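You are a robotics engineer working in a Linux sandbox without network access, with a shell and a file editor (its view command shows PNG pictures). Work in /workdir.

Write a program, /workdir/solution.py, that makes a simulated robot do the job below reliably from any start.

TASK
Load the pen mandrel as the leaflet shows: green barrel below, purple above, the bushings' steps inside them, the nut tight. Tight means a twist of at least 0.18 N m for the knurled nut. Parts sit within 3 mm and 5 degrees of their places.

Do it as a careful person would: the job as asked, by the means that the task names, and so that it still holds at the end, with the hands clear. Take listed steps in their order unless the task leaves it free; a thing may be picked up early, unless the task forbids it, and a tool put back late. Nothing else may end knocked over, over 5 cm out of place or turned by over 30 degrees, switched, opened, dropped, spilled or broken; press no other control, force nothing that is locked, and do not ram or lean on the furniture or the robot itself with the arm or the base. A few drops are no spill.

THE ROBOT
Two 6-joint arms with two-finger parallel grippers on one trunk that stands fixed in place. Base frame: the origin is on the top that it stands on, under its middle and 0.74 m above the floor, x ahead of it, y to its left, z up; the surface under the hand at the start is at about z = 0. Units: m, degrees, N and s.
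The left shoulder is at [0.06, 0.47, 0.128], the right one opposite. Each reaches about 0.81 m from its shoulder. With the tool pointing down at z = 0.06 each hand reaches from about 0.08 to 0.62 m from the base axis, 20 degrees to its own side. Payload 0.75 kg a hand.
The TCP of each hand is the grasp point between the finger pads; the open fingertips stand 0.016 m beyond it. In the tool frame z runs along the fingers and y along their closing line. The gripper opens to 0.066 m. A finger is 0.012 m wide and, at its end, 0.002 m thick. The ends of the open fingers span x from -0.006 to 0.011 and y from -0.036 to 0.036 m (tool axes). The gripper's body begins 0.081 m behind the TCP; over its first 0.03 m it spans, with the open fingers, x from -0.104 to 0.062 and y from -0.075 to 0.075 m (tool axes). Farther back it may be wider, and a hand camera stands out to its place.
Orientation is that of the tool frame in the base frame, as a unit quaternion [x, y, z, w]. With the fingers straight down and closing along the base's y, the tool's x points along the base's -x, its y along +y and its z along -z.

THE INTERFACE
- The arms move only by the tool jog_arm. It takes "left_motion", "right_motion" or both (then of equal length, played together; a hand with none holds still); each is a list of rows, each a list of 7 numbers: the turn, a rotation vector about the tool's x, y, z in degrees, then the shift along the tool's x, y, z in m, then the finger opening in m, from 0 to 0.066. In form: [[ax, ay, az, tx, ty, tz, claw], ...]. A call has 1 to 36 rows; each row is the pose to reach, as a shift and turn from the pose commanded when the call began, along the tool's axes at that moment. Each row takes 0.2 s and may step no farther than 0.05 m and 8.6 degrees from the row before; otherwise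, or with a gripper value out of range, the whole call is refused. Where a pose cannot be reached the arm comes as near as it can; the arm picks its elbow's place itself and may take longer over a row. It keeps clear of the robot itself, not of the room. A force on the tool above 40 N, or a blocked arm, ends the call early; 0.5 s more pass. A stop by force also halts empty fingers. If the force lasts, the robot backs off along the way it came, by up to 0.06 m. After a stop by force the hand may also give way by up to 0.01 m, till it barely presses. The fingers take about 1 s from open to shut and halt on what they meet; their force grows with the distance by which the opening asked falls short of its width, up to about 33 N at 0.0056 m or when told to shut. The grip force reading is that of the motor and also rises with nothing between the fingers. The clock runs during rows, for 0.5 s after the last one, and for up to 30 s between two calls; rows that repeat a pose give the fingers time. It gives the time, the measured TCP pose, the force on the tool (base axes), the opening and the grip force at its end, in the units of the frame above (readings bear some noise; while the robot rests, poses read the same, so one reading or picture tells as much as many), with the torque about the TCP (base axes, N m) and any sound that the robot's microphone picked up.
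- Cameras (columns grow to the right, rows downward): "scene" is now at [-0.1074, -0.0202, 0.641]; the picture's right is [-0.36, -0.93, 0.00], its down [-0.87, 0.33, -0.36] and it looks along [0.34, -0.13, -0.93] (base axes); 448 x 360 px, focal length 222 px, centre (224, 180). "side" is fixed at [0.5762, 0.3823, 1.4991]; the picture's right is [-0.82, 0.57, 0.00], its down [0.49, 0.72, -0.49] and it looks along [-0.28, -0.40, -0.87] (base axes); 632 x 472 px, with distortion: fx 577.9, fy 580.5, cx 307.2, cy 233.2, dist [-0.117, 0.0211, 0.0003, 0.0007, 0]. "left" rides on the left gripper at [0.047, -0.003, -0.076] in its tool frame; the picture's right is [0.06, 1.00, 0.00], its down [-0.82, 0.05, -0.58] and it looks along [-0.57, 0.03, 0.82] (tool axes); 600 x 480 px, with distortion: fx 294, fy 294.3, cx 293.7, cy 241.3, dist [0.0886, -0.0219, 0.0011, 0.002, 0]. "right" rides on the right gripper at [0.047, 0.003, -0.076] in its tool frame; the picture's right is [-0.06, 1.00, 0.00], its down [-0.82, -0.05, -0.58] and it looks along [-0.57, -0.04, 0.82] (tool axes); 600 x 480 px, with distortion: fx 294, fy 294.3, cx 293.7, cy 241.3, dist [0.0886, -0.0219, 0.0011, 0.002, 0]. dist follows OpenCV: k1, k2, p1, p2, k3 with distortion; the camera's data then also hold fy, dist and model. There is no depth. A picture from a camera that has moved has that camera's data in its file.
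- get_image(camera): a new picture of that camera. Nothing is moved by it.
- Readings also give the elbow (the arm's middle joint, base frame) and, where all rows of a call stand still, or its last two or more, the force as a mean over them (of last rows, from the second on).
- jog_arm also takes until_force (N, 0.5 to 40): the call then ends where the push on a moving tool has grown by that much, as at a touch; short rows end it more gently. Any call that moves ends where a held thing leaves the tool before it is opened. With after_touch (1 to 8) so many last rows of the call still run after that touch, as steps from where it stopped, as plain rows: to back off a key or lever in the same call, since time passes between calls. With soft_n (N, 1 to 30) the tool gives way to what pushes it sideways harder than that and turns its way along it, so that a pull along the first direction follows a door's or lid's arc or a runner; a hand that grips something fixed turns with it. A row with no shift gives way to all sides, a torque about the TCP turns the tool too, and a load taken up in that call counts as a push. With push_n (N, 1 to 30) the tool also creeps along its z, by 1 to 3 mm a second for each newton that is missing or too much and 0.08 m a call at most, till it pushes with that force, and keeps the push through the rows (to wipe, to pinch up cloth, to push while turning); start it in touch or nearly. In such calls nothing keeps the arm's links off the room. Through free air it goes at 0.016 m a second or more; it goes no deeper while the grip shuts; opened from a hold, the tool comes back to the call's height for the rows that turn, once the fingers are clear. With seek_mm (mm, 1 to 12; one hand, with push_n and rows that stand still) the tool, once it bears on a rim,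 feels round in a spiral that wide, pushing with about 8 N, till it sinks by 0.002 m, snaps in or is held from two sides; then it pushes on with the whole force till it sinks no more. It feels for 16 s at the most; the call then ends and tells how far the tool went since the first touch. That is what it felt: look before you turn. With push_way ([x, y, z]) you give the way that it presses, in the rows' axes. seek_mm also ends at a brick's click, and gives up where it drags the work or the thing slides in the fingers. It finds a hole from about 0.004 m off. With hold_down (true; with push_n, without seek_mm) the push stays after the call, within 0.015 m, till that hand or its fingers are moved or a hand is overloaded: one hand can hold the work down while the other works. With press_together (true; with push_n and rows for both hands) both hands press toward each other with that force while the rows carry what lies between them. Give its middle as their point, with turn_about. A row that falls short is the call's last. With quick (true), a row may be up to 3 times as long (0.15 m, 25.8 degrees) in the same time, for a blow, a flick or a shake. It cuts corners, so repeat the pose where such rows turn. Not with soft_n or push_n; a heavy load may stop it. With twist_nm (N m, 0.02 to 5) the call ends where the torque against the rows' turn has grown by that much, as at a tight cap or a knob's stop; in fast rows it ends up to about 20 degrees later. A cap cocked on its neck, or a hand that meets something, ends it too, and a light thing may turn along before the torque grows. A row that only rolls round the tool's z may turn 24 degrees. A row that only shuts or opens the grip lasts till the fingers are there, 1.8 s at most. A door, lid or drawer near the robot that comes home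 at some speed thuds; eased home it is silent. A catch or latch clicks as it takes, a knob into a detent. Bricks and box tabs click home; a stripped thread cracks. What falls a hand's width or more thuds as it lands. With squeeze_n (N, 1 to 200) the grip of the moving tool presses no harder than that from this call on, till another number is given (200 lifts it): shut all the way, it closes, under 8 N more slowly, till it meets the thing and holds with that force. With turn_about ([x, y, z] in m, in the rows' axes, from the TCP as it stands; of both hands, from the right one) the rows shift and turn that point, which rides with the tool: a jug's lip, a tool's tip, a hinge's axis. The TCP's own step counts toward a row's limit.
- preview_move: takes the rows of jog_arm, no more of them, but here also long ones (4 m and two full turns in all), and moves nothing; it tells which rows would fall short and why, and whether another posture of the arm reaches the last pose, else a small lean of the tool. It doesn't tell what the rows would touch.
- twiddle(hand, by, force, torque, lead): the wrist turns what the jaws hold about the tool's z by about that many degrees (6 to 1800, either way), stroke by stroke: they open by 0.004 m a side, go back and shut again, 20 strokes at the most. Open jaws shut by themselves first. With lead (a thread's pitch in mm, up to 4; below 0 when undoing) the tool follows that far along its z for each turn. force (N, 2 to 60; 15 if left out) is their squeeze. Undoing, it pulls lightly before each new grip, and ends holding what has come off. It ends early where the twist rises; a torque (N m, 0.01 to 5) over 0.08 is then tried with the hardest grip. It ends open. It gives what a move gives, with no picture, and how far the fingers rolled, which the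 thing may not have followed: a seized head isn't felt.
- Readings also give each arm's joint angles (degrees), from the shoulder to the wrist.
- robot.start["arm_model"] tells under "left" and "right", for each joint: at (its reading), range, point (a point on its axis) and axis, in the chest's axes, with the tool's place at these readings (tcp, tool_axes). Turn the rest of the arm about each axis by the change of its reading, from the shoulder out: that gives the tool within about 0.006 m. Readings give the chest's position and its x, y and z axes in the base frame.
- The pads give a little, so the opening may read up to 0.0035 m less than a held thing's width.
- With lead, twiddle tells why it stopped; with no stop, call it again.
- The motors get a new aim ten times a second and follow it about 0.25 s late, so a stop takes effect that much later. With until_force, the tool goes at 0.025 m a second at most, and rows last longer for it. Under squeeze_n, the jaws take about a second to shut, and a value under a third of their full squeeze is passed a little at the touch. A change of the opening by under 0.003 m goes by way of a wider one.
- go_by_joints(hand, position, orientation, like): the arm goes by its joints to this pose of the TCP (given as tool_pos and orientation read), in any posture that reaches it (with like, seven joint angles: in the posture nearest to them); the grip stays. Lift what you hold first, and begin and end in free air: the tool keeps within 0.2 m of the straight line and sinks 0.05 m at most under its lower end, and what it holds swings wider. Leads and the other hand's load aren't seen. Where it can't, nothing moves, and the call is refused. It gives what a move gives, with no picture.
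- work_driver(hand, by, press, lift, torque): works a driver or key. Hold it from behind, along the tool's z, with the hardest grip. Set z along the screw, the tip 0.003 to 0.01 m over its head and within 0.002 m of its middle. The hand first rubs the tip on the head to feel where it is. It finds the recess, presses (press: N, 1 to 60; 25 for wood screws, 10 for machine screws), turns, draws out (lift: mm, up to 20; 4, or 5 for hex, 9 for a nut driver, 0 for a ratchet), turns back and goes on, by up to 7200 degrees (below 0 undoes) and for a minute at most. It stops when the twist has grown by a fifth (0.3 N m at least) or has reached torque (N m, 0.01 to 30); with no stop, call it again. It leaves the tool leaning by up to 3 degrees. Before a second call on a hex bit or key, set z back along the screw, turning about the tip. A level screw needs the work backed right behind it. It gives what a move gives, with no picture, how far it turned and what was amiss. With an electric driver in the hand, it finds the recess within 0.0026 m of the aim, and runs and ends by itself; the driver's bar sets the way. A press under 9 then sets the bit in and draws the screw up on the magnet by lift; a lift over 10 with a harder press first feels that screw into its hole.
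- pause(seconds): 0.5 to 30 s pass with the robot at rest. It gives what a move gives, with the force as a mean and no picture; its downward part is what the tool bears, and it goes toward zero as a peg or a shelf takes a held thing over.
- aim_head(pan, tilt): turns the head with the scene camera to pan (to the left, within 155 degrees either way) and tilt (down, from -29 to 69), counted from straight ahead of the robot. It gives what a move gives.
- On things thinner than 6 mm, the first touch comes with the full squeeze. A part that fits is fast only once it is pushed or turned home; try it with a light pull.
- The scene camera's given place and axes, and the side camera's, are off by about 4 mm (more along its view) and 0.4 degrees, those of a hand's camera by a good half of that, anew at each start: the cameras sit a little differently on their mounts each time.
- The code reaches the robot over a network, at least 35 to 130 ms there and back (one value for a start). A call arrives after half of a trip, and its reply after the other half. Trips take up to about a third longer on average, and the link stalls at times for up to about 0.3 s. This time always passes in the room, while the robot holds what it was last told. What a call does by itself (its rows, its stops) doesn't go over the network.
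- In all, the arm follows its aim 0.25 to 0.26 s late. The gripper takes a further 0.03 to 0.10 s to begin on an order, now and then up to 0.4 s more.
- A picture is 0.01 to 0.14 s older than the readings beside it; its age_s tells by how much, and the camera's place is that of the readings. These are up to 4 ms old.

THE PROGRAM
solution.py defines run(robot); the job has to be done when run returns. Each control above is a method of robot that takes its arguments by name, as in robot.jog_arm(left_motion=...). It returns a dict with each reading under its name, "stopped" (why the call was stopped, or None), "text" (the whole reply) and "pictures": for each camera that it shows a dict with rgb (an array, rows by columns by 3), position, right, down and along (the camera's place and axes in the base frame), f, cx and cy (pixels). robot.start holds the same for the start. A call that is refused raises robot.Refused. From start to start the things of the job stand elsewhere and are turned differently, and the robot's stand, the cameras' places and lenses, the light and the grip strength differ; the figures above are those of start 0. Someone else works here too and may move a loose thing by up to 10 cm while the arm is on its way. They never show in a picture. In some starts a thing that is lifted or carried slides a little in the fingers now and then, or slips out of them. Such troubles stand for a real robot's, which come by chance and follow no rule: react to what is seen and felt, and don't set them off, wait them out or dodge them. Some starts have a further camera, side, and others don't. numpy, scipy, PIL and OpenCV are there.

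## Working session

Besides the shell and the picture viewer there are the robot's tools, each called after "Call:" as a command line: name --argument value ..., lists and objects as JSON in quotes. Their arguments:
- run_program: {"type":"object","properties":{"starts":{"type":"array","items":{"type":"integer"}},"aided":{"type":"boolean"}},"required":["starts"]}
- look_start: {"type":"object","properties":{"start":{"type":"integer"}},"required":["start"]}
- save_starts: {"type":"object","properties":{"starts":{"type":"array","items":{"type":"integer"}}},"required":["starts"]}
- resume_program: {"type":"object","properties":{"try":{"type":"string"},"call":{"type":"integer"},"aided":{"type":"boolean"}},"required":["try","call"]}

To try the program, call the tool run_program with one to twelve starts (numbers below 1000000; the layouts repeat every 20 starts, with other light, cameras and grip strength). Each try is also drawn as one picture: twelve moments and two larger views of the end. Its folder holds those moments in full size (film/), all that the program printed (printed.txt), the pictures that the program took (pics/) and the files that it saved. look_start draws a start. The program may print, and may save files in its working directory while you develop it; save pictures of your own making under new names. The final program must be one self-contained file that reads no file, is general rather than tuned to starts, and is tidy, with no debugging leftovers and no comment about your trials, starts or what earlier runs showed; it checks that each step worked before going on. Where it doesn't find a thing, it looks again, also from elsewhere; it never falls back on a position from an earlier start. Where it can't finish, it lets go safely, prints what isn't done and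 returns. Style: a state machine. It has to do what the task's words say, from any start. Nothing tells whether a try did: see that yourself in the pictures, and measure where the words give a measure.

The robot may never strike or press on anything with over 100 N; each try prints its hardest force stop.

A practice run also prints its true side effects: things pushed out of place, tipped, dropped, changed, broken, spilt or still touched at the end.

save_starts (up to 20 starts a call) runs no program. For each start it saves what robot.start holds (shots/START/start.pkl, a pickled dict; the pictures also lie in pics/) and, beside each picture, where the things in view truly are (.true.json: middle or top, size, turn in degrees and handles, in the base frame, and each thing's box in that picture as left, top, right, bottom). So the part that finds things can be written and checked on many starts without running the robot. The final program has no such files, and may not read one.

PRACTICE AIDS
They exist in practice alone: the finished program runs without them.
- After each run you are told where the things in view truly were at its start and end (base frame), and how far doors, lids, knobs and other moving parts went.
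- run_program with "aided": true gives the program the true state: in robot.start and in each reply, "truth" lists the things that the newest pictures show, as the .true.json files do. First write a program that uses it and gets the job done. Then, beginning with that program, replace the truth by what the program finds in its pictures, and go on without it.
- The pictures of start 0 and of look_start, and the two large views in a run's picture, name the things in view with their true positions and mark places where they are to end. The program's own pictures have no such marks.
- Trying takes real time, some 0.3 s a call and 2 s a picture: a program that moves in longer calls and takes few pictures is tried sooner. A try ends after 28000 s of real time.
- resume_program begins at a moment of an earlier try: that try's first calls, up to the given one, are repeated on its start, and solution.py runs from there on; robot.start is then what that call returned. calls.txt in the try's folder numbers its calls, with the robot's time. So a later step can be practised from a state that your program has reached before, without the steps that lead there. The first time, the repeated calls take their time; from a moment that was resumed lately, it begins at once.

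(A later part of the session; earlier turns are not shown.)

```bash
cd /workdir && wc -l src/*.py && cat dev/trace.py && cat /tmp/tail_slip.py && cat dev/build.py
```

```text
  220 src/a_geometry.py
   66 src/b_things.py
  115 src/c_picture.py
  254 src/d_arm.py
  145 src/e_scene.py
  186 src/f_parts.py
  559 src/g_job.py
 1545 total


# ---- dev tracing
import time as _time, functools as _ft
np.set_printoptions(precision=4, suppress=True, linewidth=200)
_N=[0]
import builtins as _bi
_TF=open('trace.txt','w',buffering=1)
def print(*a,**k):
    k.pop('flush',None); _bi.print(*a,file=_TF,**k)
    if a and not str(a[0]).startswith((' ','[')): _bi.print(f'[{len(_LOG.calls)-1}]',*a)
def _ov(name,pic,sets,around=None,half=110,sc=2):
    im=cv2.resize((255*(pic.rgb[...,::-1]/255.)**.75).astype(np.uint8),None,fx=sc,fy=sc,interpolation=cv2.INTER_CUBIC)
    for edges,col in zip(sets,[(0,0,255),(0,255,255),(255,255,0)]):
        uv=pic.project(edges[:,:3]); ok=pic.shows(uv)
        for u in (uv[ok]+.5)*sc-.5: cv2.circle(im,(int(round(u[0]*16)),int(round(u[1]*16))),13,col,-1,cv2.LINE_AA,4)
    if around is not None:
        c=(np.clip(pic.project(around),half,pic.size-half)*sc).astype(int); h=half*sc
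        im=im[c[1]-h:c[1]+h,c[0]-h:c[0]+h]
    im=im[::-1,::-1].copy(); _N[0]+=1
    cv2.putText(im,f'{_N[0]} c{len(_LOG.calls)-1} {name}',(3,16),0,.55,(255,255,255),2)
    cv2.imwrite(f'ov{_N[0]:03d}_{name.split()[0]}.jpg',im,[1,92])
def _wrap(owner,name,after,before=None):
    f=owner[name] if isinstance(owner,dict) else getattr(owner,name,None)
    if f is None: return
    @_ft.wraps(f)
    def g(*a,**k):
        if before: before(*a,**k)
        r=f(*a,**k)
        if after: after(r,*a,**k)
        return r
    if isinstance(owner,dict): owner[name]=g
    else: setattr(owner,name,g)
def _truth(job):
    for n,kw,r in reversed(_LOG.calls):
        if r.get('truth'):
            st=[t for t in r['truth'] if t['name']=='mandrel stand']
            if not st: return
            c=np.array(st[0]['centre'])
            o=[f"{t['name']} {((np.array(t['centre'])-c)[:2]*1e3).round().tolist()} z{t.get('foot_top_z')} t{t.get('tilt')}" for t in r['truth'] if np.linalg.norm((np.array(t['centre'])-c)[:2])<.03 and 'board' not in t['name'] and 'stand' not in t['name']]
            print('      truth:',c[:2],'yaw',st[0]['yaw'],'; '.join(o)); return
def _state(name):
    def before(job,*a,**k):
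        print(f"[{len(_LOG.calls)-1}] t={getattr(job.arm,'reply',{}).get('time')} {name}", ORDER[job.loaded].name if job.loaded<8 else '',flush=True)
    _wrap(Job,name,None,before)
for _n in 'find_mandrel survey search choose approach pick_up carry thread lower check reseat screw finish lean_to feel_in back_off take_stock get_clear let_go refind recover give_up put_down lay_aside confirm tighten start_nut run_down'.split(): _state(_n)
def _call(r,arm,control,**k):
    rep=arm.reply
    x=[a for a in rep['text'].split('\n') if not a.startswith(('stops so','time','left_','right_','chest','head','right joints','left joints'))]
    opts={a:b for a,b in k.items() if a not in('right_motion','push_way')}
    if x or opts or not r: print(f'   [{len(_LOG.calls)-1}]',opts,'p',arm.position,'f',rep['right_ft_force'],'tz',rep['right_ft_torque'][2],'w',arm.opening,x or '')
_wrap(Arm,'call',_call)
_wrap(Arm,'settle',lambda r,arm,pose,**k: print('      settle',r<.003,(twist(*arm.pose,*pose)*([57.3]*3+[1e3]*3)).round(1)))
def _loc(r,pic,kind,solid,reach):
    print(f'      locate {kind.name} {r[1]:.2f} by',((r[0].foot-solid.foot)*1e3).round(1))
    if r[1]>.5 or reach<.007: _ov(f'loc {kind.name} {r[1]:.2f}',pic,[outline(kind,r[0],pic.eye)],r[0].middle)
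_wrap(globals(),'locate',_loc)
def _held(r,pic,solid,axes,pads):
    print(f'      held {r[1]:.2f} foot by',((r[0].foot-solid.foot)@axes*1e3).round(1),'axis',np.degrees(solid.axis@axes)[:2].round(1),'->',np.degrees(r[0].axis@axes)[:2].round(1))
    _ov(f'held {r[1]:.2f}',pic,[r[0].edges(pic.eye)],r[0].middle)
_wrap(globals(),'locate_held',_held)
def _rod(by,job,pic,hidden_by=()):
    e=moved(job.scene.stand_edges(pic.eye,hidden_by),by,job.scene.tip)
    print('      rod',(by*([57.3]*3+[1e3]*3)).round(1),'agr %.2f'%pic.agreement(e)); _truth(job)
    if hidden_by: _ov('rod',pic,[e],job.scene.tip)
_wrap(Job,'sight_rod',_rod)
def _rise(r,job,pic):
    print('      rise',job.kind.name,None if r is None else round(r*1e3,1))
    so=job.seat
    _ov('rise',pic,[shifted(so.edges(pic.eye),[0,0,r or 0]),job.scene.stand_edges(pic.eye,[so])],so.middle)
_wrap(Job,'rise',_rise)
def _found(r,pics,scene,kinds):
    print('      scene',scene)
    for p in r: print('      ',p.likeliest.middle,'L%.0f'%bearing(p.likeliest.axis) if p.likeliest.lies else '',{k.name:round(float(m),2) for k,m in p.merit.items()})
_wrap(globals(),'find_parts',_found)
_wrap(globals(),'calibrate',lambda _,arm,sc,pics: print('      cal',np.round([p.agreement(sc.edges(p.eye)) for p in pics],2),np.degrees(arm.errors[:5]).round(1)))
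_wrap(Job,'down_to',lambda r,job,foot,**k: print('      down_to %.4f left %.1f'%(foot[2],r*1e3)))
def _hold(r,job):
    A=job.arm; sw,le,pads=job.hold; so=job.part.solid[job.kind]
    print('      hold' if r else '      NO HOLD',end=' '); print('swing %.0f lean %.0f edge %.1f'%(sw,le,pads[0]*1e3-3),'LIES %.0f'%((bearing(so.axis)+sw-A.outward(so.middle)+180)%360-180) if so.lies else '')
_wrap(Job,'choose_hold',_hold)
def _grip(r,A,claw,**k):
    if claw==0: print('      r_read %.4f'%apart(A.reading[1]+A.reading[2]@PADS,A.shoulder),np.degrees(A.reading[0]).round(1))
_wrap(Arm,'grip',_grip)
def _tr(job):
    for n,kw,r in reversed(_LOG.calls):
        if r.get('truth'): return [(t['name'][:1],t['centre'],t.get('yaw'),t.get('tilt')) for t in r['truth'] if t['name'] in('mandrel stand','knurled nut')]
_wrap(Job,'take_nut',lambda r,job,*a: print('      took',job.placed.foot,_tr(job)))
_wrap(Arm,'roll',lambda r,A,by,rows,**k: print('      rolled',r,'j7 %.0f'%np.degrees(A.reading[0][5]),A.torque[2],A.opening))

import os
_START=int(os.getcwd().split('start')[-1]) if 'start' in os.getcwd() else 0
_DROP={_START%7,(_START+3)%7}; _LAST=max(_DROP)
_carry=Job.carry
def _slip(job):
    if job.loaded not in _DROP: return _carry(job)
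    _DROP.remove(job.loaded); A=job.arm
    z=.10+.08*np.random.default_rng(_START*10+job.loaded).random()
    path=A.path(job.route(job.carrying(job.scene.tip+OVER_TIP*UP,0)),.02)
    A.follow([p for p in path[:1+next(i for i,p in enumerate(path) if p[0][2]>z)]])
    print('  TEST drop',job.kind.name,A.position)
    A.held=None; A.grip(OPEN); raise Lost('test: dropped')
Job.carry=_slip
_choose=Job.choose
Job.choose=lambda job: job.finish if job.loaded>_LAST else _choose(job)
import sys,glob
src=''.join(open(f).read() for f in sorted(glob.glob('/workdir/src/*.py')))
mode=sys.argv[1] if len(sys.argv)>1 else 'dev'
if mode!='final':
    src+=open('/workdir/dev/logwrap.py').read()+open('/workdir/dev/trace.py').read()
    if mode!='dev': src+=f"\n_RESUME=('/workdir/runs/{mode}/log.pkl',{int(sys.argv[2])})\n"
open('/workdir/solution.py','w').write(src)
compile(src,'solution.py','exec'); print(len(src.splitlines()),'lines')
```

```bash
cd /workdir && cat src/a_geometry.py src/b_things.py src/c_picture.py
```

```text
"""Loads a pen mandrel with the right arm.

The arm's readings are first corrected against the hand camera. Then each part is found, picked up,
threaded on the rod, carried down to its seat and checked, and last the nut is screwed tight.
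"""
from dataclasses import dataclass, field

import cv2
import numpy as np
from scipy import ndimage
from scipy.optimize import least_squares, linear_sum_assignment
from scipy.spatial.transform import Rotation

UP = np.array([0.0, 0.0, 1.0])
MM = 0.001


# ---------------------------------------------------------------- geometry

def unit(v):
    return v / (np.linalg.norm(v, axis=-1, keepdims=True) + 1e-12)


def turn(rotvec):
    return Rotation.from_rotvec(rotvec).as_matrix()


def rotvec(matrix):
    return Rotation.from_matrix(matrix).as_rotvec()


def heading(yaw):
    return np.array([np.cos(np.radians(yaw)), np.sin(np.radians(yaw)), 0.0])


def bearing(v):
    return float(np.degrees(np.arctan2(v[1], v[0])))


def angle(a, b):
    return float(np.degrees(np.arccos(np.clip(unit(a) @ unit(b), -1, 1))))


def apart(a, b):
    """The level distance between two points."""
    return float(np.linalg.norm((a - b)[:2]))


def at_height(p, z):
    return np.array([p[0], p[1], z])


def tool_axes(yaw, lean=0.0):
    """The tool pointing down with its camera looking toward yaw; lean swings the fingers that way."""
    return Rotation.from_euler("ZY", [yaw, 180 - lean], degrees=True).as_matrix()


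def line(a, b, count):
    """Points along an edge, each row with the edge's direction: [x, y, z, dx, dy, dz]."""
    a, b = np.asarray(a, float), np.asarray(b, float)
    share = (np.arange(count)[:, None] + 0.5) / count
    return np.hstack([a + (b - a) * share, np.tile(unit(b - a), (count, 1))])


def slab_edges(middle, yaw, length, width, bottom, top, eye, pitch):
    """The edges of a flat box that can be seen from eye."""
    along, across = heading(yaw) * length / 2, heading(yaw + 90) * width / 2
    edges = []
    for out, half in ((along, across), (across, -along), (-along, -across), (-across, along)):
        faces_eye = (eye - middle - out) @ out > 0
        heights = [top] if not faces_eye else [bottom] if top - bottom < 4 * MM else [bottom, top]
        for z in heights:
            mid = at_height(middle, z) + out
            edges.append(line(mid - half, mid + half, int(2 * np.linalg.norm(half) / pitch)))
    return np.vstack(edges)


def twist(position, axes, to_position, to_axes):
    """The turn and the shift that lead from one pose to another."""
    return np.concatenate([rotvec(to_axes @ axes.T), to_position - position])


def twisted(position, axes, by):
    return position + by[3:], turn(by[:3]) @ axes


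def raised(pose, by):
    return pose[0] + by * UP, pose[1]


def moved(edges, by, centre):
    """Edge rows after a twist about centre; several twists give as many copies."""
    by = np.asarray(by)
    back = np.swapaxes(turn(by[..., :3]), -1, -2)
    return np.concatenate([(edges[:, :3] - centre) @ back + centre + by[..., None, 3:], edges[:, 3:] @ back], axis=-1)


def shifted(edges, by):
    """Edge rows after a level shift or one in space; several shifts give as many copies."""
    by = np.asarray(by)
    return edges + np.concatenate([by, np.zeros((*by.shape[:-1], 6 - by.shape[-1]))], axis=-1)[..., None, :]


def grid(reach, pitch):
    ticks = pitch * np.arange(-round(reach / pitch), round(reach / pitch) + 1)
    return np.stack(np.meshgrid(ticks, ticks), axis=-1).reshape(-1, 2)


def best_of(trials):
    """Of tuples that begin with a merit, the one with the highest."""
    return max(trials, key=lambda trial: trial[0])


def tamed(misfit, scale):
    """Residuals whose squares grow only slowly beyond scale, so that stray matches count little."""
    return np.sign(misfit) * scale * np.sqrt(np.log1p((misfit / scale) ** 2))


def climb(score, spread, widths, count=500):
    """The offsets, within about spread, that score best: found by sampling ever more narrowly."""
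    draw = np.random.default_rng(0).multivariate_normal
    middle, scatter = np.zeros(len(spread)), np.eye(len(spread))
    for width in widths:
        trials = draw(middle, scatter, count)
        merit = score(trials * spread, width) * np.exp(-0.01 * (trials ** 2).sum(axis=1))
        best = trials[np.argsort(-merit)[:count // 12]]
        middle, scatter = best[:count // 24].mean(axis=0), 1.3 * np.cov(best.T) + 0.0004 * np.eye(len(spread))
    return middle * spread


class Body:
    """A turned shape, given in mm: outline (radius, height) from foot to top, sharp rims, and bore."""

    def __init__(self, outline, rims, bore=0.0, pitch=1.5):
        self.radii, self.heights = np.array(outline, float).T * MM
        self.rims = np.array(rims, float).reshape(-1, 2) * MM
        self.bore, self.pitch = bore * MM, pitch * MM
        self.length, self.radius = self.heights[-1], self.radii.max()
        self.belly = self.heights[self.radii > self.radius - 0.1 * MM].mean()

    def hides(self, points, foot, axis, eye):
        """Which of the points lie behind this body."""
        steps = np.geomspace(0.7 * MM, 0.22, 48)[:, None, None]
        steps = np.minimum(steps, np.linalg.norm(eye - points, axis=1)[:, None])
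        probes = points + steps * unit(eye - points) - foot
        height = probes @ axis
        radius = np.linalg.norm(probes - height[..., None] * axis, axis=-1)
        skin = 0.15 * MM
        inside = ((height > skin) & (height < self.length - skin) & (radius > self.bore)
                  & (radius < np.interp(height, self.heights, self.radii) - skin))
        return inside.any(axis=0)

    def edges(self, foot, axis, eye):
        """The silhouette and the rims that can be seen from eye."""
        eye_height = (eye - foot) @ axis
        near = eye - foot - eye_height * axis
        distance, near = np.linalg.norm(near) + 1e-9, unit(near)
        side = np.cross(axis, near)
        edges = []
        for r0, r1, h0, h1 in zip(self.radii, self.radii[1:], self.heights, self.heights[1:]):
            count = int((h1 - h0) / self.pitch)
            if not count:
                continue
            slope = (r1 - r0) / (h1 - h0)
            h = h0 + (h1 - h0) * (np.arange(count)[:, None] + 0.5) / count
            r = r0 + slope * (h - h0)
            cos = (r + slope * (eye_height - h)) / distance
            for sign in (-1, 1):
                out = cos * near + sign * np.sqrt(np.maximum(1 - cos ** 2, 0)) * side
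                rows = np.hstack([foot + r * out + h * axis, unit(axis + slope * out)])
                edges.append(rows[np.abs(cos[:, 0]) < 0.97])
        for r, h in self.rims:
            count = max(12, int(2 * np.pi * r / self.pitch))
            a = 2 * np.pi * (np.arange(count)[:, None] + 0.5) / count
            out = np.cos(a) * near + np.sin(a) * side
            edges.append(np.hstack([foot + r * out + h * axis, np.cross(axis, out)]))
        edges = np.vstack(edges)
        return edges[~self.hides(edges[:, :3], foot, axis, eye)]


@dataclass
class Solid:
    """A body at a place."""
    body: Body
    foot: np.ndarray
    axis: np.ndarray = field(default_factory=UP.copy)

    @property
    def middle(self):
        return self.foot + self.axis * self.body.length / 2

    @property
    def top(self):
        return self.foot + self.axis * self.body.length

    @property
    def lies(self):
        return abs(self.axis[2]) < 0.5

    def reversed(self):
        return Solid(self.body, self.top, -self.axis)

    def edges(self, eye, others=()):
        return unhidden(self.body.edges(self.foot, self.axis, eye), eye, others)

    def moved(self, by, centre):
        row = moved(np.concatenate([self.foot, self.axis])[None], by, centre)[0]
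        return Solid(self.body, row[:3], row[3:])

    def into(self, position, axes):
        return Solid(self.body, (self.foot - position) @ axes, self.axis @ axes)

    def out_of(self, position, axes):
        return Solid(self.body, position + axes @ self.foot, axes @ self.axis)


def unhidden(edges, eye, solids):
    for solid in solids:
        edges = edges[~solid.body.hides(edges[:, :3], solid.foot, solid.axis, eye)]
    return edges


# ---------------------------------------------------------------- the things

BOARD_LENGTH, BOARD_WIDTH, BOARD_TOP = 0.56, 0.16, 0.014
BOARD_TINT = 0.195, -0.295   # log of red over green, and of blue over green
MAT_WIDTH, MAT_TOP = 0.14, 0.016

DISC = Body([(60, 0), (60, 18.5), (56, 22.2)], [(60, 0), (60, 18.5), (56, 22.2)], pitch=5)
COLLAR = Body([(11, 0), (11, 11.8)], [(11, 11.8)], pitch=3)
SHAFT = Body([(3.08, 0), (3.08, 171)], [], pitch=4)
THREAD = Body([(3.08, 0), (3.08, 14.7), (1.9, 16)], [(3.08, 14.7)], pitch=1)
THREAD_PITCH = 1.27 * MM
STEP = 7 * MM


@dataclass(eq=False)
class Kind:
    """A kind of part, with its foot being the end that goes on the rod first."""
    name: str
    body: Body
    colour: str
    grip: float             # how high over the foot the pads take it
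    sunk: float = 0.0       # how far the foot goes into the part below it
    socketed: bool = False  # whether it is kept with its step in a socket

    @property
    def reversible(self):
        return np.allclose(self.body.radii, self.body.radii[::-1], atol=0.01 * MM, rtol=0)


def barrel(length):
    heights = np.linspace(0, length, 10)
    radii = 10.2 - 1.5 * (2 * heights / length - 1) ** 2
    return Body(list(zip(radii, heights)), [(8.7, 0), (8.7, length), (5.55, 0), (5.55, length)], bore=5.3)


def bushing(step_below, step_above):
    low = 7 * step_below
    high = low + 14
    outline, rims = [(7.7, low), (7.7, high)], [(7.7, low), (7.7, high), (3.9, 0), (3.9, high + 7 * step_above)]
    if step_below:
        outline, rims = [(4.3, 0), (5.2, 2), (5.2, 7), *outline], [*rims, (5.2, low)]
    if step_above:
        outline, rims = [*outline, (5.2, high), (5.2, high + 5), (4.3, high + 7)], [*rims, (5.2, high)]
    return Body(outline, rims, bore=3.2, pitch=1.2)


SPACER = Kind("black spacer", Body([(9.1, 0), (9.1, 20)], [(9.1, 0), (9.1, 20), (3.45, 0), (3.45, 20)], 3.2),
              "black", 0.014)
STEP_UP = Kind("lower end bushing", bushing(False, True), "steel", 0.013)
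DOUBLE = Kind("double bushing", bushing(True, True), "steel", 0.022, STEP, socketed=True)
STEP_DOWN = Kind("upper end bushing", bushing(True, False), "steel", 0.022, STEP, socketed=True)
GREEN = Kind("green barrel", barrel(54), "green", 0.030, STEP)
PURPLE = Kind("purple barrel", barrel(44), "purple", 0.024, STEP)
NUT = Kind("knurled nut", Body([(8, 0), (8, 6), (13.8, 6), (13.8, 18)],
                               [(8, 0), (13.8, 6), (13.8, 18), (3.9, 0), (3.9, 18)], 3.0), "brass", 0.014)
ORDER = (SPACER, STEP_UP, GREEN, DOUBLE, PURPLE, STEP_DOWN, SPACER, NUT)

COLOURS = {
    "green": lambda red, blue, light: (red < -0.15) & (blue < -0.15),
    "purple": lambda red, blue, light: (red > 0.1) & (blue > 0.2),
    "brass": lambda red, blue, light: (red > 0.05) & (blue < -0.65),
    "black": lambda red, blue, light: (np.abs(red) < 0.17) & (np.abs(blue) < 0.24) & (light < 4.6),
    "steel": lambda red, blue, light: (np.abs(red) < 0.14) & (np.abs(blue) < 0.16),
}


# ---------------------------------------------------------------- pictures

class Picture:
    """A picture with its lens and its camera's pose, and the search for a model's edges in it."""

    def __init__(self, data):
        self.rgb = data["rgb"]
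        self.eye = np.array(data["position"], float)
        self.axes = Rotation.from_matrix(np.array([data["right"], data["down"], data["along"]]).T).as_matrix()
        self.focal = np.array([data["f"], data.get("fy", data["f"])])
        self.centre = np.array([data["cx"], data["cy"]])
        self.dist = np.array(data.get("dist", np.zeros(5)), float)
        self.size = np.array(self.rgb.shape[1::-1])
        self.tone = cv2.GaussianBlur(16 * np.sqrt(self.rgb.astype(np.float32) + 4), (0, 0), 0.7)
        light = np.log(cv2.GaussianBlur(self.rgb.astype(np.float32), (0, 0), 0.7) + 6)
        self.red, self.blue, self.light = light[..., 0] - light[..., 1], light[..., 2] - light[..., 1], light[..., 1]
        self.blocked = np.zeros(self.rgb.shape[:2], bool)

    def balance(self, wood):
        """Takes out the camera's colour cast, by points that lie on the board."""
        pixels = self.project(wood)
        columns, rows = pixels[self.shows(pixels)].astype(int).T
        if len(rows) > 40:
            for plane, usual in zip((self.red, self.blue), BOARD_TINT):
                plane -= np.clip(np.median(plane[rows, columns]) - usual, -0.12, 0.12)

    def project(self, points):
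        local = (points - self.eye) @ self.axes
        depth = np.maximum(local[..., 2], MM)
        x, y = local[..., 0] / depth, local[..., 1] / depth
        k1, k2, p1, p2, k3 = self.dist
        r2 = np.minimum(x * x + y * y, 2.5)
        gain = 1 + r2 * (k1 + r2 * (k2 + r2 * k3))
        u = x * gain + 2 * p1 * x * y + p2 * (r2 + 2 * np.minimum(x * x, 2.5))
        v = y * gain + 2 * p2 * x * y + p1 * (r2 + 2 * np.minimum(y * y, 2.5))
        return np.clip(np.stack([u, v], axis=-1) * self.focal + self.centre, -3000, 3000)

    def on_plane(self, pixel, z):
        """Where the ray through a pixel meets the level plane at z; None if it never does."""
        matrix = np.array([[self.focal[0], 0, self.centre[0]], [0, self.focal[1], self.centre[1]], [0, 0, 1]])
        ideal = cv2.undistortPoints(np.array([[pixel]], float), matrix, self.dist).ravel()
        ray = self.axes @ np.append(ideal, 1)
        return self.eye + ray * (z - self.eye[2]) / ray[2] if ray[2] < -0.05 else None

    def shows(self, pixels):
        inside = ((pixels > 2) & (pixels < self.size - 3)).all(axis=-1)
        index = np.clip(pixels, 0, self.size - 1).astype(int)
        return inside & ~self.blocked[index[..., 1], index[..., 0]]

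    @staticmethod
    def sample(image, pixels):
        flat = pixels.reshape(-1, pixels.shape[-2], 2).astype(np.float32)
        values = cv2.remap(image, flat[..., 0], flat[..., 1], cv2.INTER_LINEAR, borderMode=cv2.BORDER_REPLICATE)
        return values.reshape(pixels.shape[:-1] + image.shape[2:])

    def trace(self, edges):
        """The pixels of edge points, and the unit normals there."""
        pixels = self.project(edges[..., :3])
        along = unit(self.project(edges[..., :3] + 1e-4 * edges[..., 3:]) - pixels)
        return pixels, np.stack([-along[..., 1], along[..., 0]], axis=-1)

    def support(self, edges, width=1.0):
        """How well each set of edge points lies on edges of the picture that run the same way, 0 to 1."""
        pixels, normals = self.trace(edges)
        along = normals[..., ::-1] * [1, -1]
        across, lengthwise = (np.linalg.norm(self.sample(self.tone, pixels + width * way)
                                             - self.sample(self.tone, pixels - width * way), axis=-1)
                              for way in (normals, along))
        step = np.maximum(across - lengthwise - 1.5 * width, 0)
        shown = self.shows(pixels)
        return (step / (step + 10) * shown).sum(axis=-1) / np.maximum(shown.sum(axis=-1), 0.4 * shown.shape[-1])

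    def match(self, edges, reach):
        """For each edge point the picture's edge within reach pixels: its place, normal and weight."""
        pixels, normals = self.trace(edges)
        offsets = np.arange(-reach - 1, reach + 1.01, 0.5)
        probes = pixels[:, None] + offsets[:, None] * normals[:, None]
        along = (normals[:, ::-1] * [1, -1])[:, None]
        tone = sum(self.sample(self.tone, probes + k * along) for k in (-1, 0, 1)) / 3
        slope = np.linalg.norm(tone[:, 2:] - tone[:, :-2], axis=2)
        before, here, after = slope[:, :-2], slope[:, 1:-1], slope[:, 2:]
        offsets = offsets[2:-2]
        merit = np.minimum(here, 25) * np.exp(-(offsets / reach) ** 2) * ((here >= before) & (here >= after))
        best = np.arange(len(edges)), merit.argmax(axis=1)
        bend = np.minimum(before[best] - 2 * here[best] + after[best], -1e-6)
        offset = offsets[best[1]] + np.clip(0.25 * (before[best] - after[best]) / bend, -0.25, 0.25)
        weight = np.clip((here[best] - 2) / 8, 0, 1) * (merit[best] > 0) * self.shows(pixels)
        return pixels + offset[:, None] * normals, normals, weight

    def misfit(self, edges, matches):
        targets, normals, weight = matches
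        return ((self.project(edges[:, :3]) - targets) * normals).sum(axis=1) * weight

    def agreement(self, edges):
        """The share of the edge points in view that lie within a pixel of an edge of the picture."""
        targets, normals, weight = self.match(edges, 2.5)
        near = np.abs(self.misfit(edges, (targets, normals, 1))) < 1
        return (near & (weight > 0.25)).sum() / max(self.shows(self.project(edges[:, :3])).sum(), 20)

    def covered_by(self, corners):
        """The mask of a flat shape with these corners."""
        rim = np.vstack([line(a, b, 12)[:, :3] for a, b in zip(corners, np.roll(corners, 1, axis=0))])
        mask = cv2.fillPoly(np.zeros(self.blocked.shape, np.uint8), [np.round(self.project(rim)).astype(np.int32)], 1)
        return mask > 0

    def blobs(self, mask, least):
        """The middle pixel and the area of each patch of a mask."""
        _, _, stats, middles = cv2.connectedComponentsWithStats((mask & ~self.blocked).astype(np.uint8))
        return [(middle, area) for middle, area in zip(middles[1:], stats[1:, 4]) if area >= least]

    def scale(self, point):
        """Pixels to the metre at a point."""
        return self.focal[0] / max((point - self.eye) @ self.axes[:, 2], MM)
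```

```bash
cd /workdir && cat src/d_arm.py src/e_scene.py
```

```text
# ---------------------------------------------------------------- the arm

class Trouble(Exception):
    """A step did not work."""


class Lost(Trouble):
    """The held part has left the fingers."""


class Moved(Trouble):
    """The mandrel is not where it was."""


class Arm:
    """The right arm. Its poses are the readings, corrected by what the hand camera has shown."""

    # How far each joint trails its command; for the shoulder, per metre of reach.
    PLAY = np.radians([0.2, 1.7, 0.58, 0.17, 0.25, 0.2])
    # The likely size of the errors: joint offsets, sag, the camera's tilt, the base's tilt and height.
    ERRORS = np.append(np.radians([1.5, 1.5, 2, 2, 4] + [2] * 3 + [0.4] * 3 + [0.4] * 2), 2 * MM)
    WIDE = 0.066

    def __init__(self, robot):
        self.robot = robot
        model, chest = robot.start["arm_model"]["right"], np.array(robot.start["chest position"])
        self.real = [i for i, axis in enumerate(model["axis"]) if any(axis)]
        self.home = np.radians(model["at"])[self.real]
        self.home_tool = model["tcp"] + chest, Rotation.from_matrix(np.transpose(model["tool_axes"])).as_matrix()
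        self.hinges = unit(np.array(model["axis"])[self.real])
        self.pivots = np.array(model["point"])[self.real] + chest
        self.shoulder = self.pivots[1]
        self.errors = np.zeros(len(self.ERRORS))
        self.lag = np.zeros(6)
        self.claw = self.WIDE
        self.held = None
        self.read(robot.start)
        self.mounts = []
        self.note_mount(Picture(robot.start["pictures"]["right"]))
        self.eye, self.view = self.nominal_eye, self.nominal_view

    # Kinematics

    def forward(self, joints):
        """The tool's position and axes at these joint angles, and its twist for a turn of each joint."""
        axes, shift, hinges, pivots = np.eye(3), np.zeros(3), [], []
        for hinge, pivot, step in zip(self.hinges, self.pivots, turn(self.hinges * (joints - self.home)[:, None])):
            hinges.append(axes @ hinge)
            pivots.append(axes @ pivot + shift)
            axes, shift = axes @ step, shift + axes @ (pivot - step @ pivot)
        position = axes @ self.home_tool[0] + shift
        return position, axes @ self.home_tool[1], np.hstack([hinges, np.cross(hinges, position - pivots)]).T

    @staticmethod
    def joint_steps(jacobian, by):
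        weights = np.array([0.2] * 3 + [1] * 3)
        weighted = jacobian * weights[:, None]
        return np.linalg.solve(weighted.T @ weighted + 4e-5 * np.eye(6), weighted.T @ (by * weights))

    def correction(self, joints, errors):
        """The shift and turn that take the tool from where it is read to where it is."""
        position, axes, jacobian = self.forward(joints)
        weight = -(jacobian[3:].T + np.cross(jacobian[:3].T, axes[:, 2] * -0.12))[:, 2]
        offsets = np.append(0, errors[:5])
        offsets[[1, 2, 4]] += errors[5:8] * weight[[1, 2, 4]]
        true_position, true_axes, _ = self.forward(joints + offsets)
        tilt = turn([*errors[11:13], 0])
        true_position = self.shoulder + tilt @ (true_position - self.shoulder) + errors[13] * UP
        spin = tilt @ true_axes @ axes.T
        return true_position - spin @ position, spin

    def true_pose(self, reading, errors):
        joints, position, axes = reading
        shift, spin = self.correction(joints, errors)
        return shift + spin @ position, spin @ axes

    def read(self, reply):
        self.reading = (np.radians(reply["right_joint angles"])[self.real], np.array(reply["right_tool_pos"]),
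                        Rotation.from_quat(reply["right_orientation"]).as_matrix())
        self.force, self.torque = np.array(reply["right_ft_force"]), np.array(reply["right_ft_torque"])
        self.opening = reply["right_opening"]

    @property
    def pose(self):
        return self.true_pose(self.reading, self.errors)

    @property
    def position(self):
        return self.pose[0]

    @property
    def axes(self):
        return self.pose[1]

    def outward(self, point):
        return bearing(point - self.shoulder)

    def gap(self, pose, balls):
        """The least distance from the hand at a pose to these balls: [x, y, z, radius]."""
        jaw = self.claw / 2 / MM
        boxes = np.array([[-104, 62, 75, -250, -81], [20, 75, 25, -110, -60], [-35, 30, jaw + 32, -81, -20],
                          [-16, 13, jaw + 20, -20, -2], [-8, 11, jaw + 9, -2, 16]]) * MM
        low, high = boxes[:, [0, 2, 3]] * [1, -1, 1], boxes[:, [1, 2, 4]]
        local = ((balls[:, :3] - pose[0]) @ pose[1])[:, None]
        return (np.linalg.norm(np.maximum(low - local, local - high).clip(0), axis=2) - balls[:, 3:]).min()

    # Motion

    def play(self, position):
        return self.PLAY * [1, np.linalg.norm((position - self.shoulder)[:2]), 1, 1, 1, 1]

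    def plan(self, poses):
        """Rows through these poses, each leading the joints by their play; and the lead and travel at the end."""
        joints, lag, travel, last = self.reading[0], self.lag, np.zeros(6), self.pose
        jacobian = self.forward(joints)[2]
        origin, frame = twisted(*self.reading[1:], jacobian @ lag)
        rows = []
        for pose in poses:
            steps = self.joint_steps(jacobian, twist(*last, *pose))
            joints, travel, last = joints + steps, travel * (travel * steps > 0) + steps, pose
            shift, spin = self.correction(joints, self.errors)
            aim = spin.T @ (pose[0] - shift), spin.T @ pose[1]
            *reached, jacobian = self.forward(joints)
            joints = joints + self.joint_steps(jacobian, twist(*reached, *aim))
            lag = np.clip(lag + 8 * steps, -self.play(pose[0]), self.play(pose[0]))
            position, axes = twisted(*aim, jacobian @ lag)
            rows.append([*np.degrees(rotvec(frame.T @ axes)), *(position - origin) @ frame, self.claw])
        return np.array(rows).tolist(), lag, travel

    def path(self, poses, pace, spin=6.5):
        """Poses on straight lines through the given ones, at most pace metres and spin degrees apart."""
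        steps, last = [], self.pose
        for pose in poses:
            by = twist(*last, *pose)
            count = int(max(np.linalg.norm(by[3:]) / pace, np.degrees(np.linalg.norm(by[:3])) / spin)) + 1
            steps += [twisted(*last, by * (k + 1) / count) for k in range(count)]
            last = pose
        return steps

    def call(self, control, **arguments):
        """Uses a control of the robot. Tells whether it ran to its end, and keeps the reply."""
        self.reply = control(**arguments)
        self.read(self.reply)
        finished = not self.reply["stopped"] and "out of reach" not in self.reply["text"]
        if not finished:
            self.lag = np.zeros(6)
        if self.held and self.opening < self.held.body.radius:
            raise Lost("the part left the fingers")
        return finished

    def follow(self, poses, **options):
        """Takes the tool through these poses, one to a row. Tells whether it got to the last."""
        for first in range(0, len(poses), 30):
            part = poses[first:first + 30]
            rows, lag, travel = self.plan(part)
            if not self.call(self.robot.jog_arm, right_motion=rows, **options):
                return False
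            play = self.play(self.position)
            short = self.joint_steps(self.forward(self.reading[0])[2], twist(*self.pose, *part[-1]))
            self.lag = np.where(np.abs(travel) > 2 * play, lag, np.clip(lag + short, -play, play))
        return True

    def move(self, *poses, pace=0.035, **options):
        return self.follow(self.path(poses, pace), **options)

    def settle(self, pose, within=0.7 * MM, tries=5):
        """Nudges the tool till it is at the pose. Gives the distance that is left."""
        for _ in range(tries):
            off = twist(*self.pose, *pose)
            if np.linalg.norm(off * [0.05, 0.05, 0.02, 1, 1, 0.5]) < within or not self.move(pose):
                break
        return np.linalg.norm(self.position - pose[0])

    def ease(self):
        """Lifts the tool till it bears on nothing."""
        for _ in range(4):
            if self.force[2] > 11:
                self.move(raised(self.pose, 1.5 * MM))

    def stay(self, rows, **options):
        return self.call(self.robot.jog_arm, right_motion=[[0, 0, 0, 0, 0, 0, self.claw]] * rows, **options)

    def roll(self, by, rows, **options):
        """Rolls the tool clockwise about its fingers. Tells whether it got all the way."""
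        motion = [[0, 0, by * (row + 1) / rows, 0, 0, 0, self.claw] for row in range(rows)]
        return self.call(self.robot.jog_arm, right_motion=motion, **options)

    def grip(self, claw, **options):
        self.claw = claw
        self.stay(3, **options)

    def in_reach(self, *poses):
        rows = self.plan(self.path(poses, 0.06, 20))[0]
        return "every row is in reach" in self.robot.preview_move(right_motion=rows[-36:])["text"]

    # The hand camera

    def note_mount(self, picture):
        """Averages where the robot believes its camera to sit on the tool."""
        _, position, axes = self.reading
        self.mounts.append(((picture.eye - position) @ axes, axes.T @ picture.axes))
        eyes, views = zip(*self.mounts)
        self.nominal_eye = np.mean(eyes, axis=0)
        self.nominal_view = Rotation.from_matrix(np.array(views)).mean().as_matrix()

    def picture(self, data=None):
        picture = Picture(data or self.robot.get_image(camera="right")["pictures"]["right"])
        self.note_mount(picture)
        axes = picture.axes @ self.nominal_view.T
        picture.reading = self.reading = self.reading[0], picture.eye - axes @ self.nominal_eye, axes
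        self.place(picture, self.errors)
        self.mask_fingers(picture)
        return picture

    def place(self, picture, errors):
        """Sets a picture's camera where these errors of the arm put it."""
        position, axes = self.true_pose(picture.reading, errors)
        axes = axes @ turn(errors[8:11])
        picture.eye, picture.axes = position + axes @ self.eye, axes @ self.view

    def finger_corners(self):
        """For each finger, in the tool frame: up its inner edge, its two tip corners, up its outer edge."""
        corners = np.array([[-15.6, 4.1, -24], [-0.7, -0.1, 16], [9.6, -0.1, 16], [12.1, 14.1, -4]]) * MM
        corners[:, 1] += self.opening / 2
        return corners * [1, -1, 1], corners

    def mask_fingers(self, picture):
        mask = np.zeros(picture.blocked.shape, np.uint8)
        width, height = picture.size
        position, axes = self.pose
        for corners, side in zip(self.finger_corners(), (0, width)):
            inner, near_tip, far_tip, _ = picture.project(position + corners @ axes.T)
            base = near_tip + (inner - near_tip) * (height - near_tip[1]) / (inner[1] - near_tip[1])
            outline = [base, near_tip, far_tip, (side, far_tip[1] + 20), (side, height)]
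            cv2.fillPoly(mask, [np.round(outline).astype(np.int32)], 1)
        picture.blocked = cv2.dilate(mask, np.ones((5, 5), np.uint8)) > 0

    def find_fingers(self, picture):
        """Learns from the fingers' outline where the camera really sits. Tells if the outline fits."""
        edges = np.vstack([line(a + (b - a) * 0.1, b + (a - b) * 0.1, 14) for corners in self.finger_corners()
                           for a, b in zip(corners, corners[1:])])
        picture.eye, picture.axes, picture.blocked = self.eye, self.view, picture.blocked & False
        shift = climb(lambda trials, width: picture.support(shifted(edges, -trials), width),
                      np.full(3, 3 * MM), (6, 5, 4, 3, 2, 1.5))
        for reach in (4, 2, 2):
            matches = picture.match(shifted(edges, -shift), reach)
            shift = least_squares(lambda x: picture.misfit(shifted(edges, -x), matches), shift,
                                  loss="cauchy", f_scale=0.4, x_scale=MM).x
        fits = picture.agreement(shifted(edges, -shift)) > 0.6
        if fits:
            self.eye = self.eye + shift
        return fits


# ---------------------------------------------------------------- the board and the stand

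@dataclass
class Scene:
    """Where the board lies, where the mandrel stands on it, and how many parts are on their seats."""
    board: np.ndarray
    yaw: float
    foot: np.ndarray
    loaded: int = 0

    def change(self, by):
        self.board, self.foot = self.board + [*by[:2], 0], self.foot + [*by[3:5], 0]
        self.yaw += np.degrees(by[2])

    def stand(self):
        solids, foot = [], self.foot
        for body in (DISC, COLLAR, SHAFT, THREAD):
            solids.append(Solid(body, foot))
            foot = solids[-1].top
        return solids

    def seats(self):
        """Every part as it is to sit on the rod."""
        solids, top = [], self.stand()[1].top
        for kind in ORDER:
            solids.append(Solid(kind.body, top - kind.sunk * UP))
            top = solids[-1].top
        return solids

    def stack(self):
        return self.seats()[:self.loaded]

    @property
    def tip(self):
        return self.stand()[-1].top

    def board_points(self):
        points = grid(BOARD_LENGTH / 2 - 0.01, 0.01)
        points = points[(np.abs(points[:, 0]) > MAT_WIDTH / 2) & (np.abs(points[:, 1]) < BOARD_WIDTH / 2 - 0.005)]
        return at_height(self.board, BOARD_TOP) + points @ [heading(self.yaw), heading(self.yaw + 90)]

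    def mat_corners(self):
        return [at_height(self.board, MAT_TOP) + heading(self.yaw + yaw) * 0.75 * MAT_WIDTH for yaw in range(45, 360, 90)]

    def off_middle(self, point):
        return [abs((point - self.board) @ heading(self.yaw + quarter)) for quarter in (0, 90)]

    def surrounds(self, point):
        """Whether a part could stand at this point: on the board or near it, and beside the mandrel's base."""
        along, across = self.off_middle(point)
        return max(along - BOARD_LENGTH / 2, across - BOARD_WIDTH / 2) < 0.1 and apart(point, self.foot) > DISC.radius

    def ground(self, point):
        """The height of the board, the mat or the table under a point."""
        along, across = self.off_middle(point)
        if max(along, across) < MAT_WIDTH / 2:
            return MAT_TOP
        return BOARD_TOP if along < BOARD_LENGTH / 2 and across < BOARD_WIDTH / 2 else 0.0

    def board_edges(self, eye):
        edges = np.vstack([slab_edges(self.board, self.yaw, BOARD_LENGTH, BOARD_WIDTH, 0, BOARD_TOP, eye, 0.012),
                           slab_edges(self.board, self.yaw, MAT_WIDTH, MAT_WIDTH, BOARD_TOP, MAT_TOP, eye, 0.005)])
        return unhidden(edges, eye, self.stand()[:1])

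    def stand_edges(self, eye, others=()):
        solids = self.stand()
        return np.vstack([solid.edges(eye, [*solids[1:], *self.stack(), *others]) for solid in solids])

    def stack_edges(self, eye, others=()):
        stack = self.stack()
        return [solid.edges(eye, [*stack, self.stand()[2], *others])[::3] for solid in stack]

    def edges(self, eye):
        return np.vstack([self.board_edges(eye), self.stand_edges(eye)])


def find_disc(picture):
    """The feet of all teal patches that have the size and the outline of the mandrel's base, best first."""
    teal = ndimage.binary_opening((picture.red < -0.16) & (np.abs(picture.blue) < 0.2))
    found = []
    for pixel, area in picture.blobs(teal, 150):
        middle = picture.on_plane(pixel, MAT_TOP + DISC.length * 0.7)
        if middle is None or not 0.3 < area / (np.pi * (DISC.radius * picture.scale(middle)) ** 2) < 1.8:
            continue
        foot = at_height(middle, MAT_TOP)
        edges = Solid(DISC, foot).edges(picture.eye)
        shift = climb(lambda trials, width: picture.support(shifted(edges, trials), width),
                      np.full(2, 8 * MM), (3, 2, 1), 240)
        found.append((picture.support(shifted(edges, shift)), foot + [*shift, 0]))
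    return [foot for merit, foot in sorted(found, key=lambda item: -item[0])]


def find_scene(picture):
    """The mandrel on its board, as a picture from afar shows them; None if it doesn't."""
    for foot in find_disc(picture):
        shifts = grid(0.03, 0.006)
        trials = []
        for yaw in range(0, 180, 2):
            edges = Scene(foot, yaw, foot).board_edges(picture.eye)
            merit = picture.support(shifted(edges, shifts), 1.5)
            trials.append((merit.max(), yaw, tuple(shifts[merit.argmax()])))
        merit, yaw, shift = max(trials)
        if merit > 0.33:
            return Scene(foot + [*shift, 0], yaw, foot)
    return None


def align(picture, edges_from, spread):
    """Moves a picture's camera, within about spread, till the given edges lie on the picture's."""
    edges = edges_from(picture.eye)
    edges = edges[(np.abs(picture.project(edges[:, :3]) - picture.size / 2) < picture.size * 0.6).all(axis=1)]
    widths = np.geomspace(max(2, spread[0] * picture.focal[0] * 0.8), 1.5, 10)
    by = climb(lambda trials, width: picture.support(moved(edges, trials, picture.eye), width), spread, widths)
    for reach in (4, 3, 2):
        matches = picture.match(moved(edges, by, picture.eye), reach)
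        by = least_squares(lambda x: np.append(tamed(picture.misfit(moved(edges, x, picture.eye), matches), reach / 4),
                                               x / spread), by, x_scale=spread).x
    back = turn(-by[:3])
    picture.eye, picture.axes = picture.eye - back @ by[3:], back @ picture.axes


def calibrate(arm, scene, pictures):
    """Fits the arm's errors and the scene to pictures whose cameras have been aligned with it."""
    views = []
    for picture in pictures:
        board, stand = scene.board_edges(picture.eye), scene.stand_edges(picture.eye)
        views.append((picture, board, stand, picture.match(np.vstack([board, stand]), 2.5)))
    spread = np.append(arm.ERRORS, [0.02, 0.02, 0.1, 0.02, 0.02])

    def misfit(x):
        errors, (bx, by, spin, sx, sy) = x[:-5], x[-5:]
        rows = [x / spread]
        for picture, board, stand, matches in views:
            arm.place(picture, errors)
            edges = np.vstack([moved(board, [0, 0, spin, bx, by, 0], scene.board), stand + [sx, sy, 0, 0, 0, 0]])
            rows.append(0.3 * tamed(picture.misfit(edges, matches), 2))
        return np.concatenate(rows)

    x = least_squares(misfit, np.append(arm.errors, np.zeros(5)), x_scale=spread, ftol=1e-4).x
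    arm.errors = x[:-5]
    for picture in pictures:
        arm.place(picture, arm.errors)
    scene.change(x[-5:])
```

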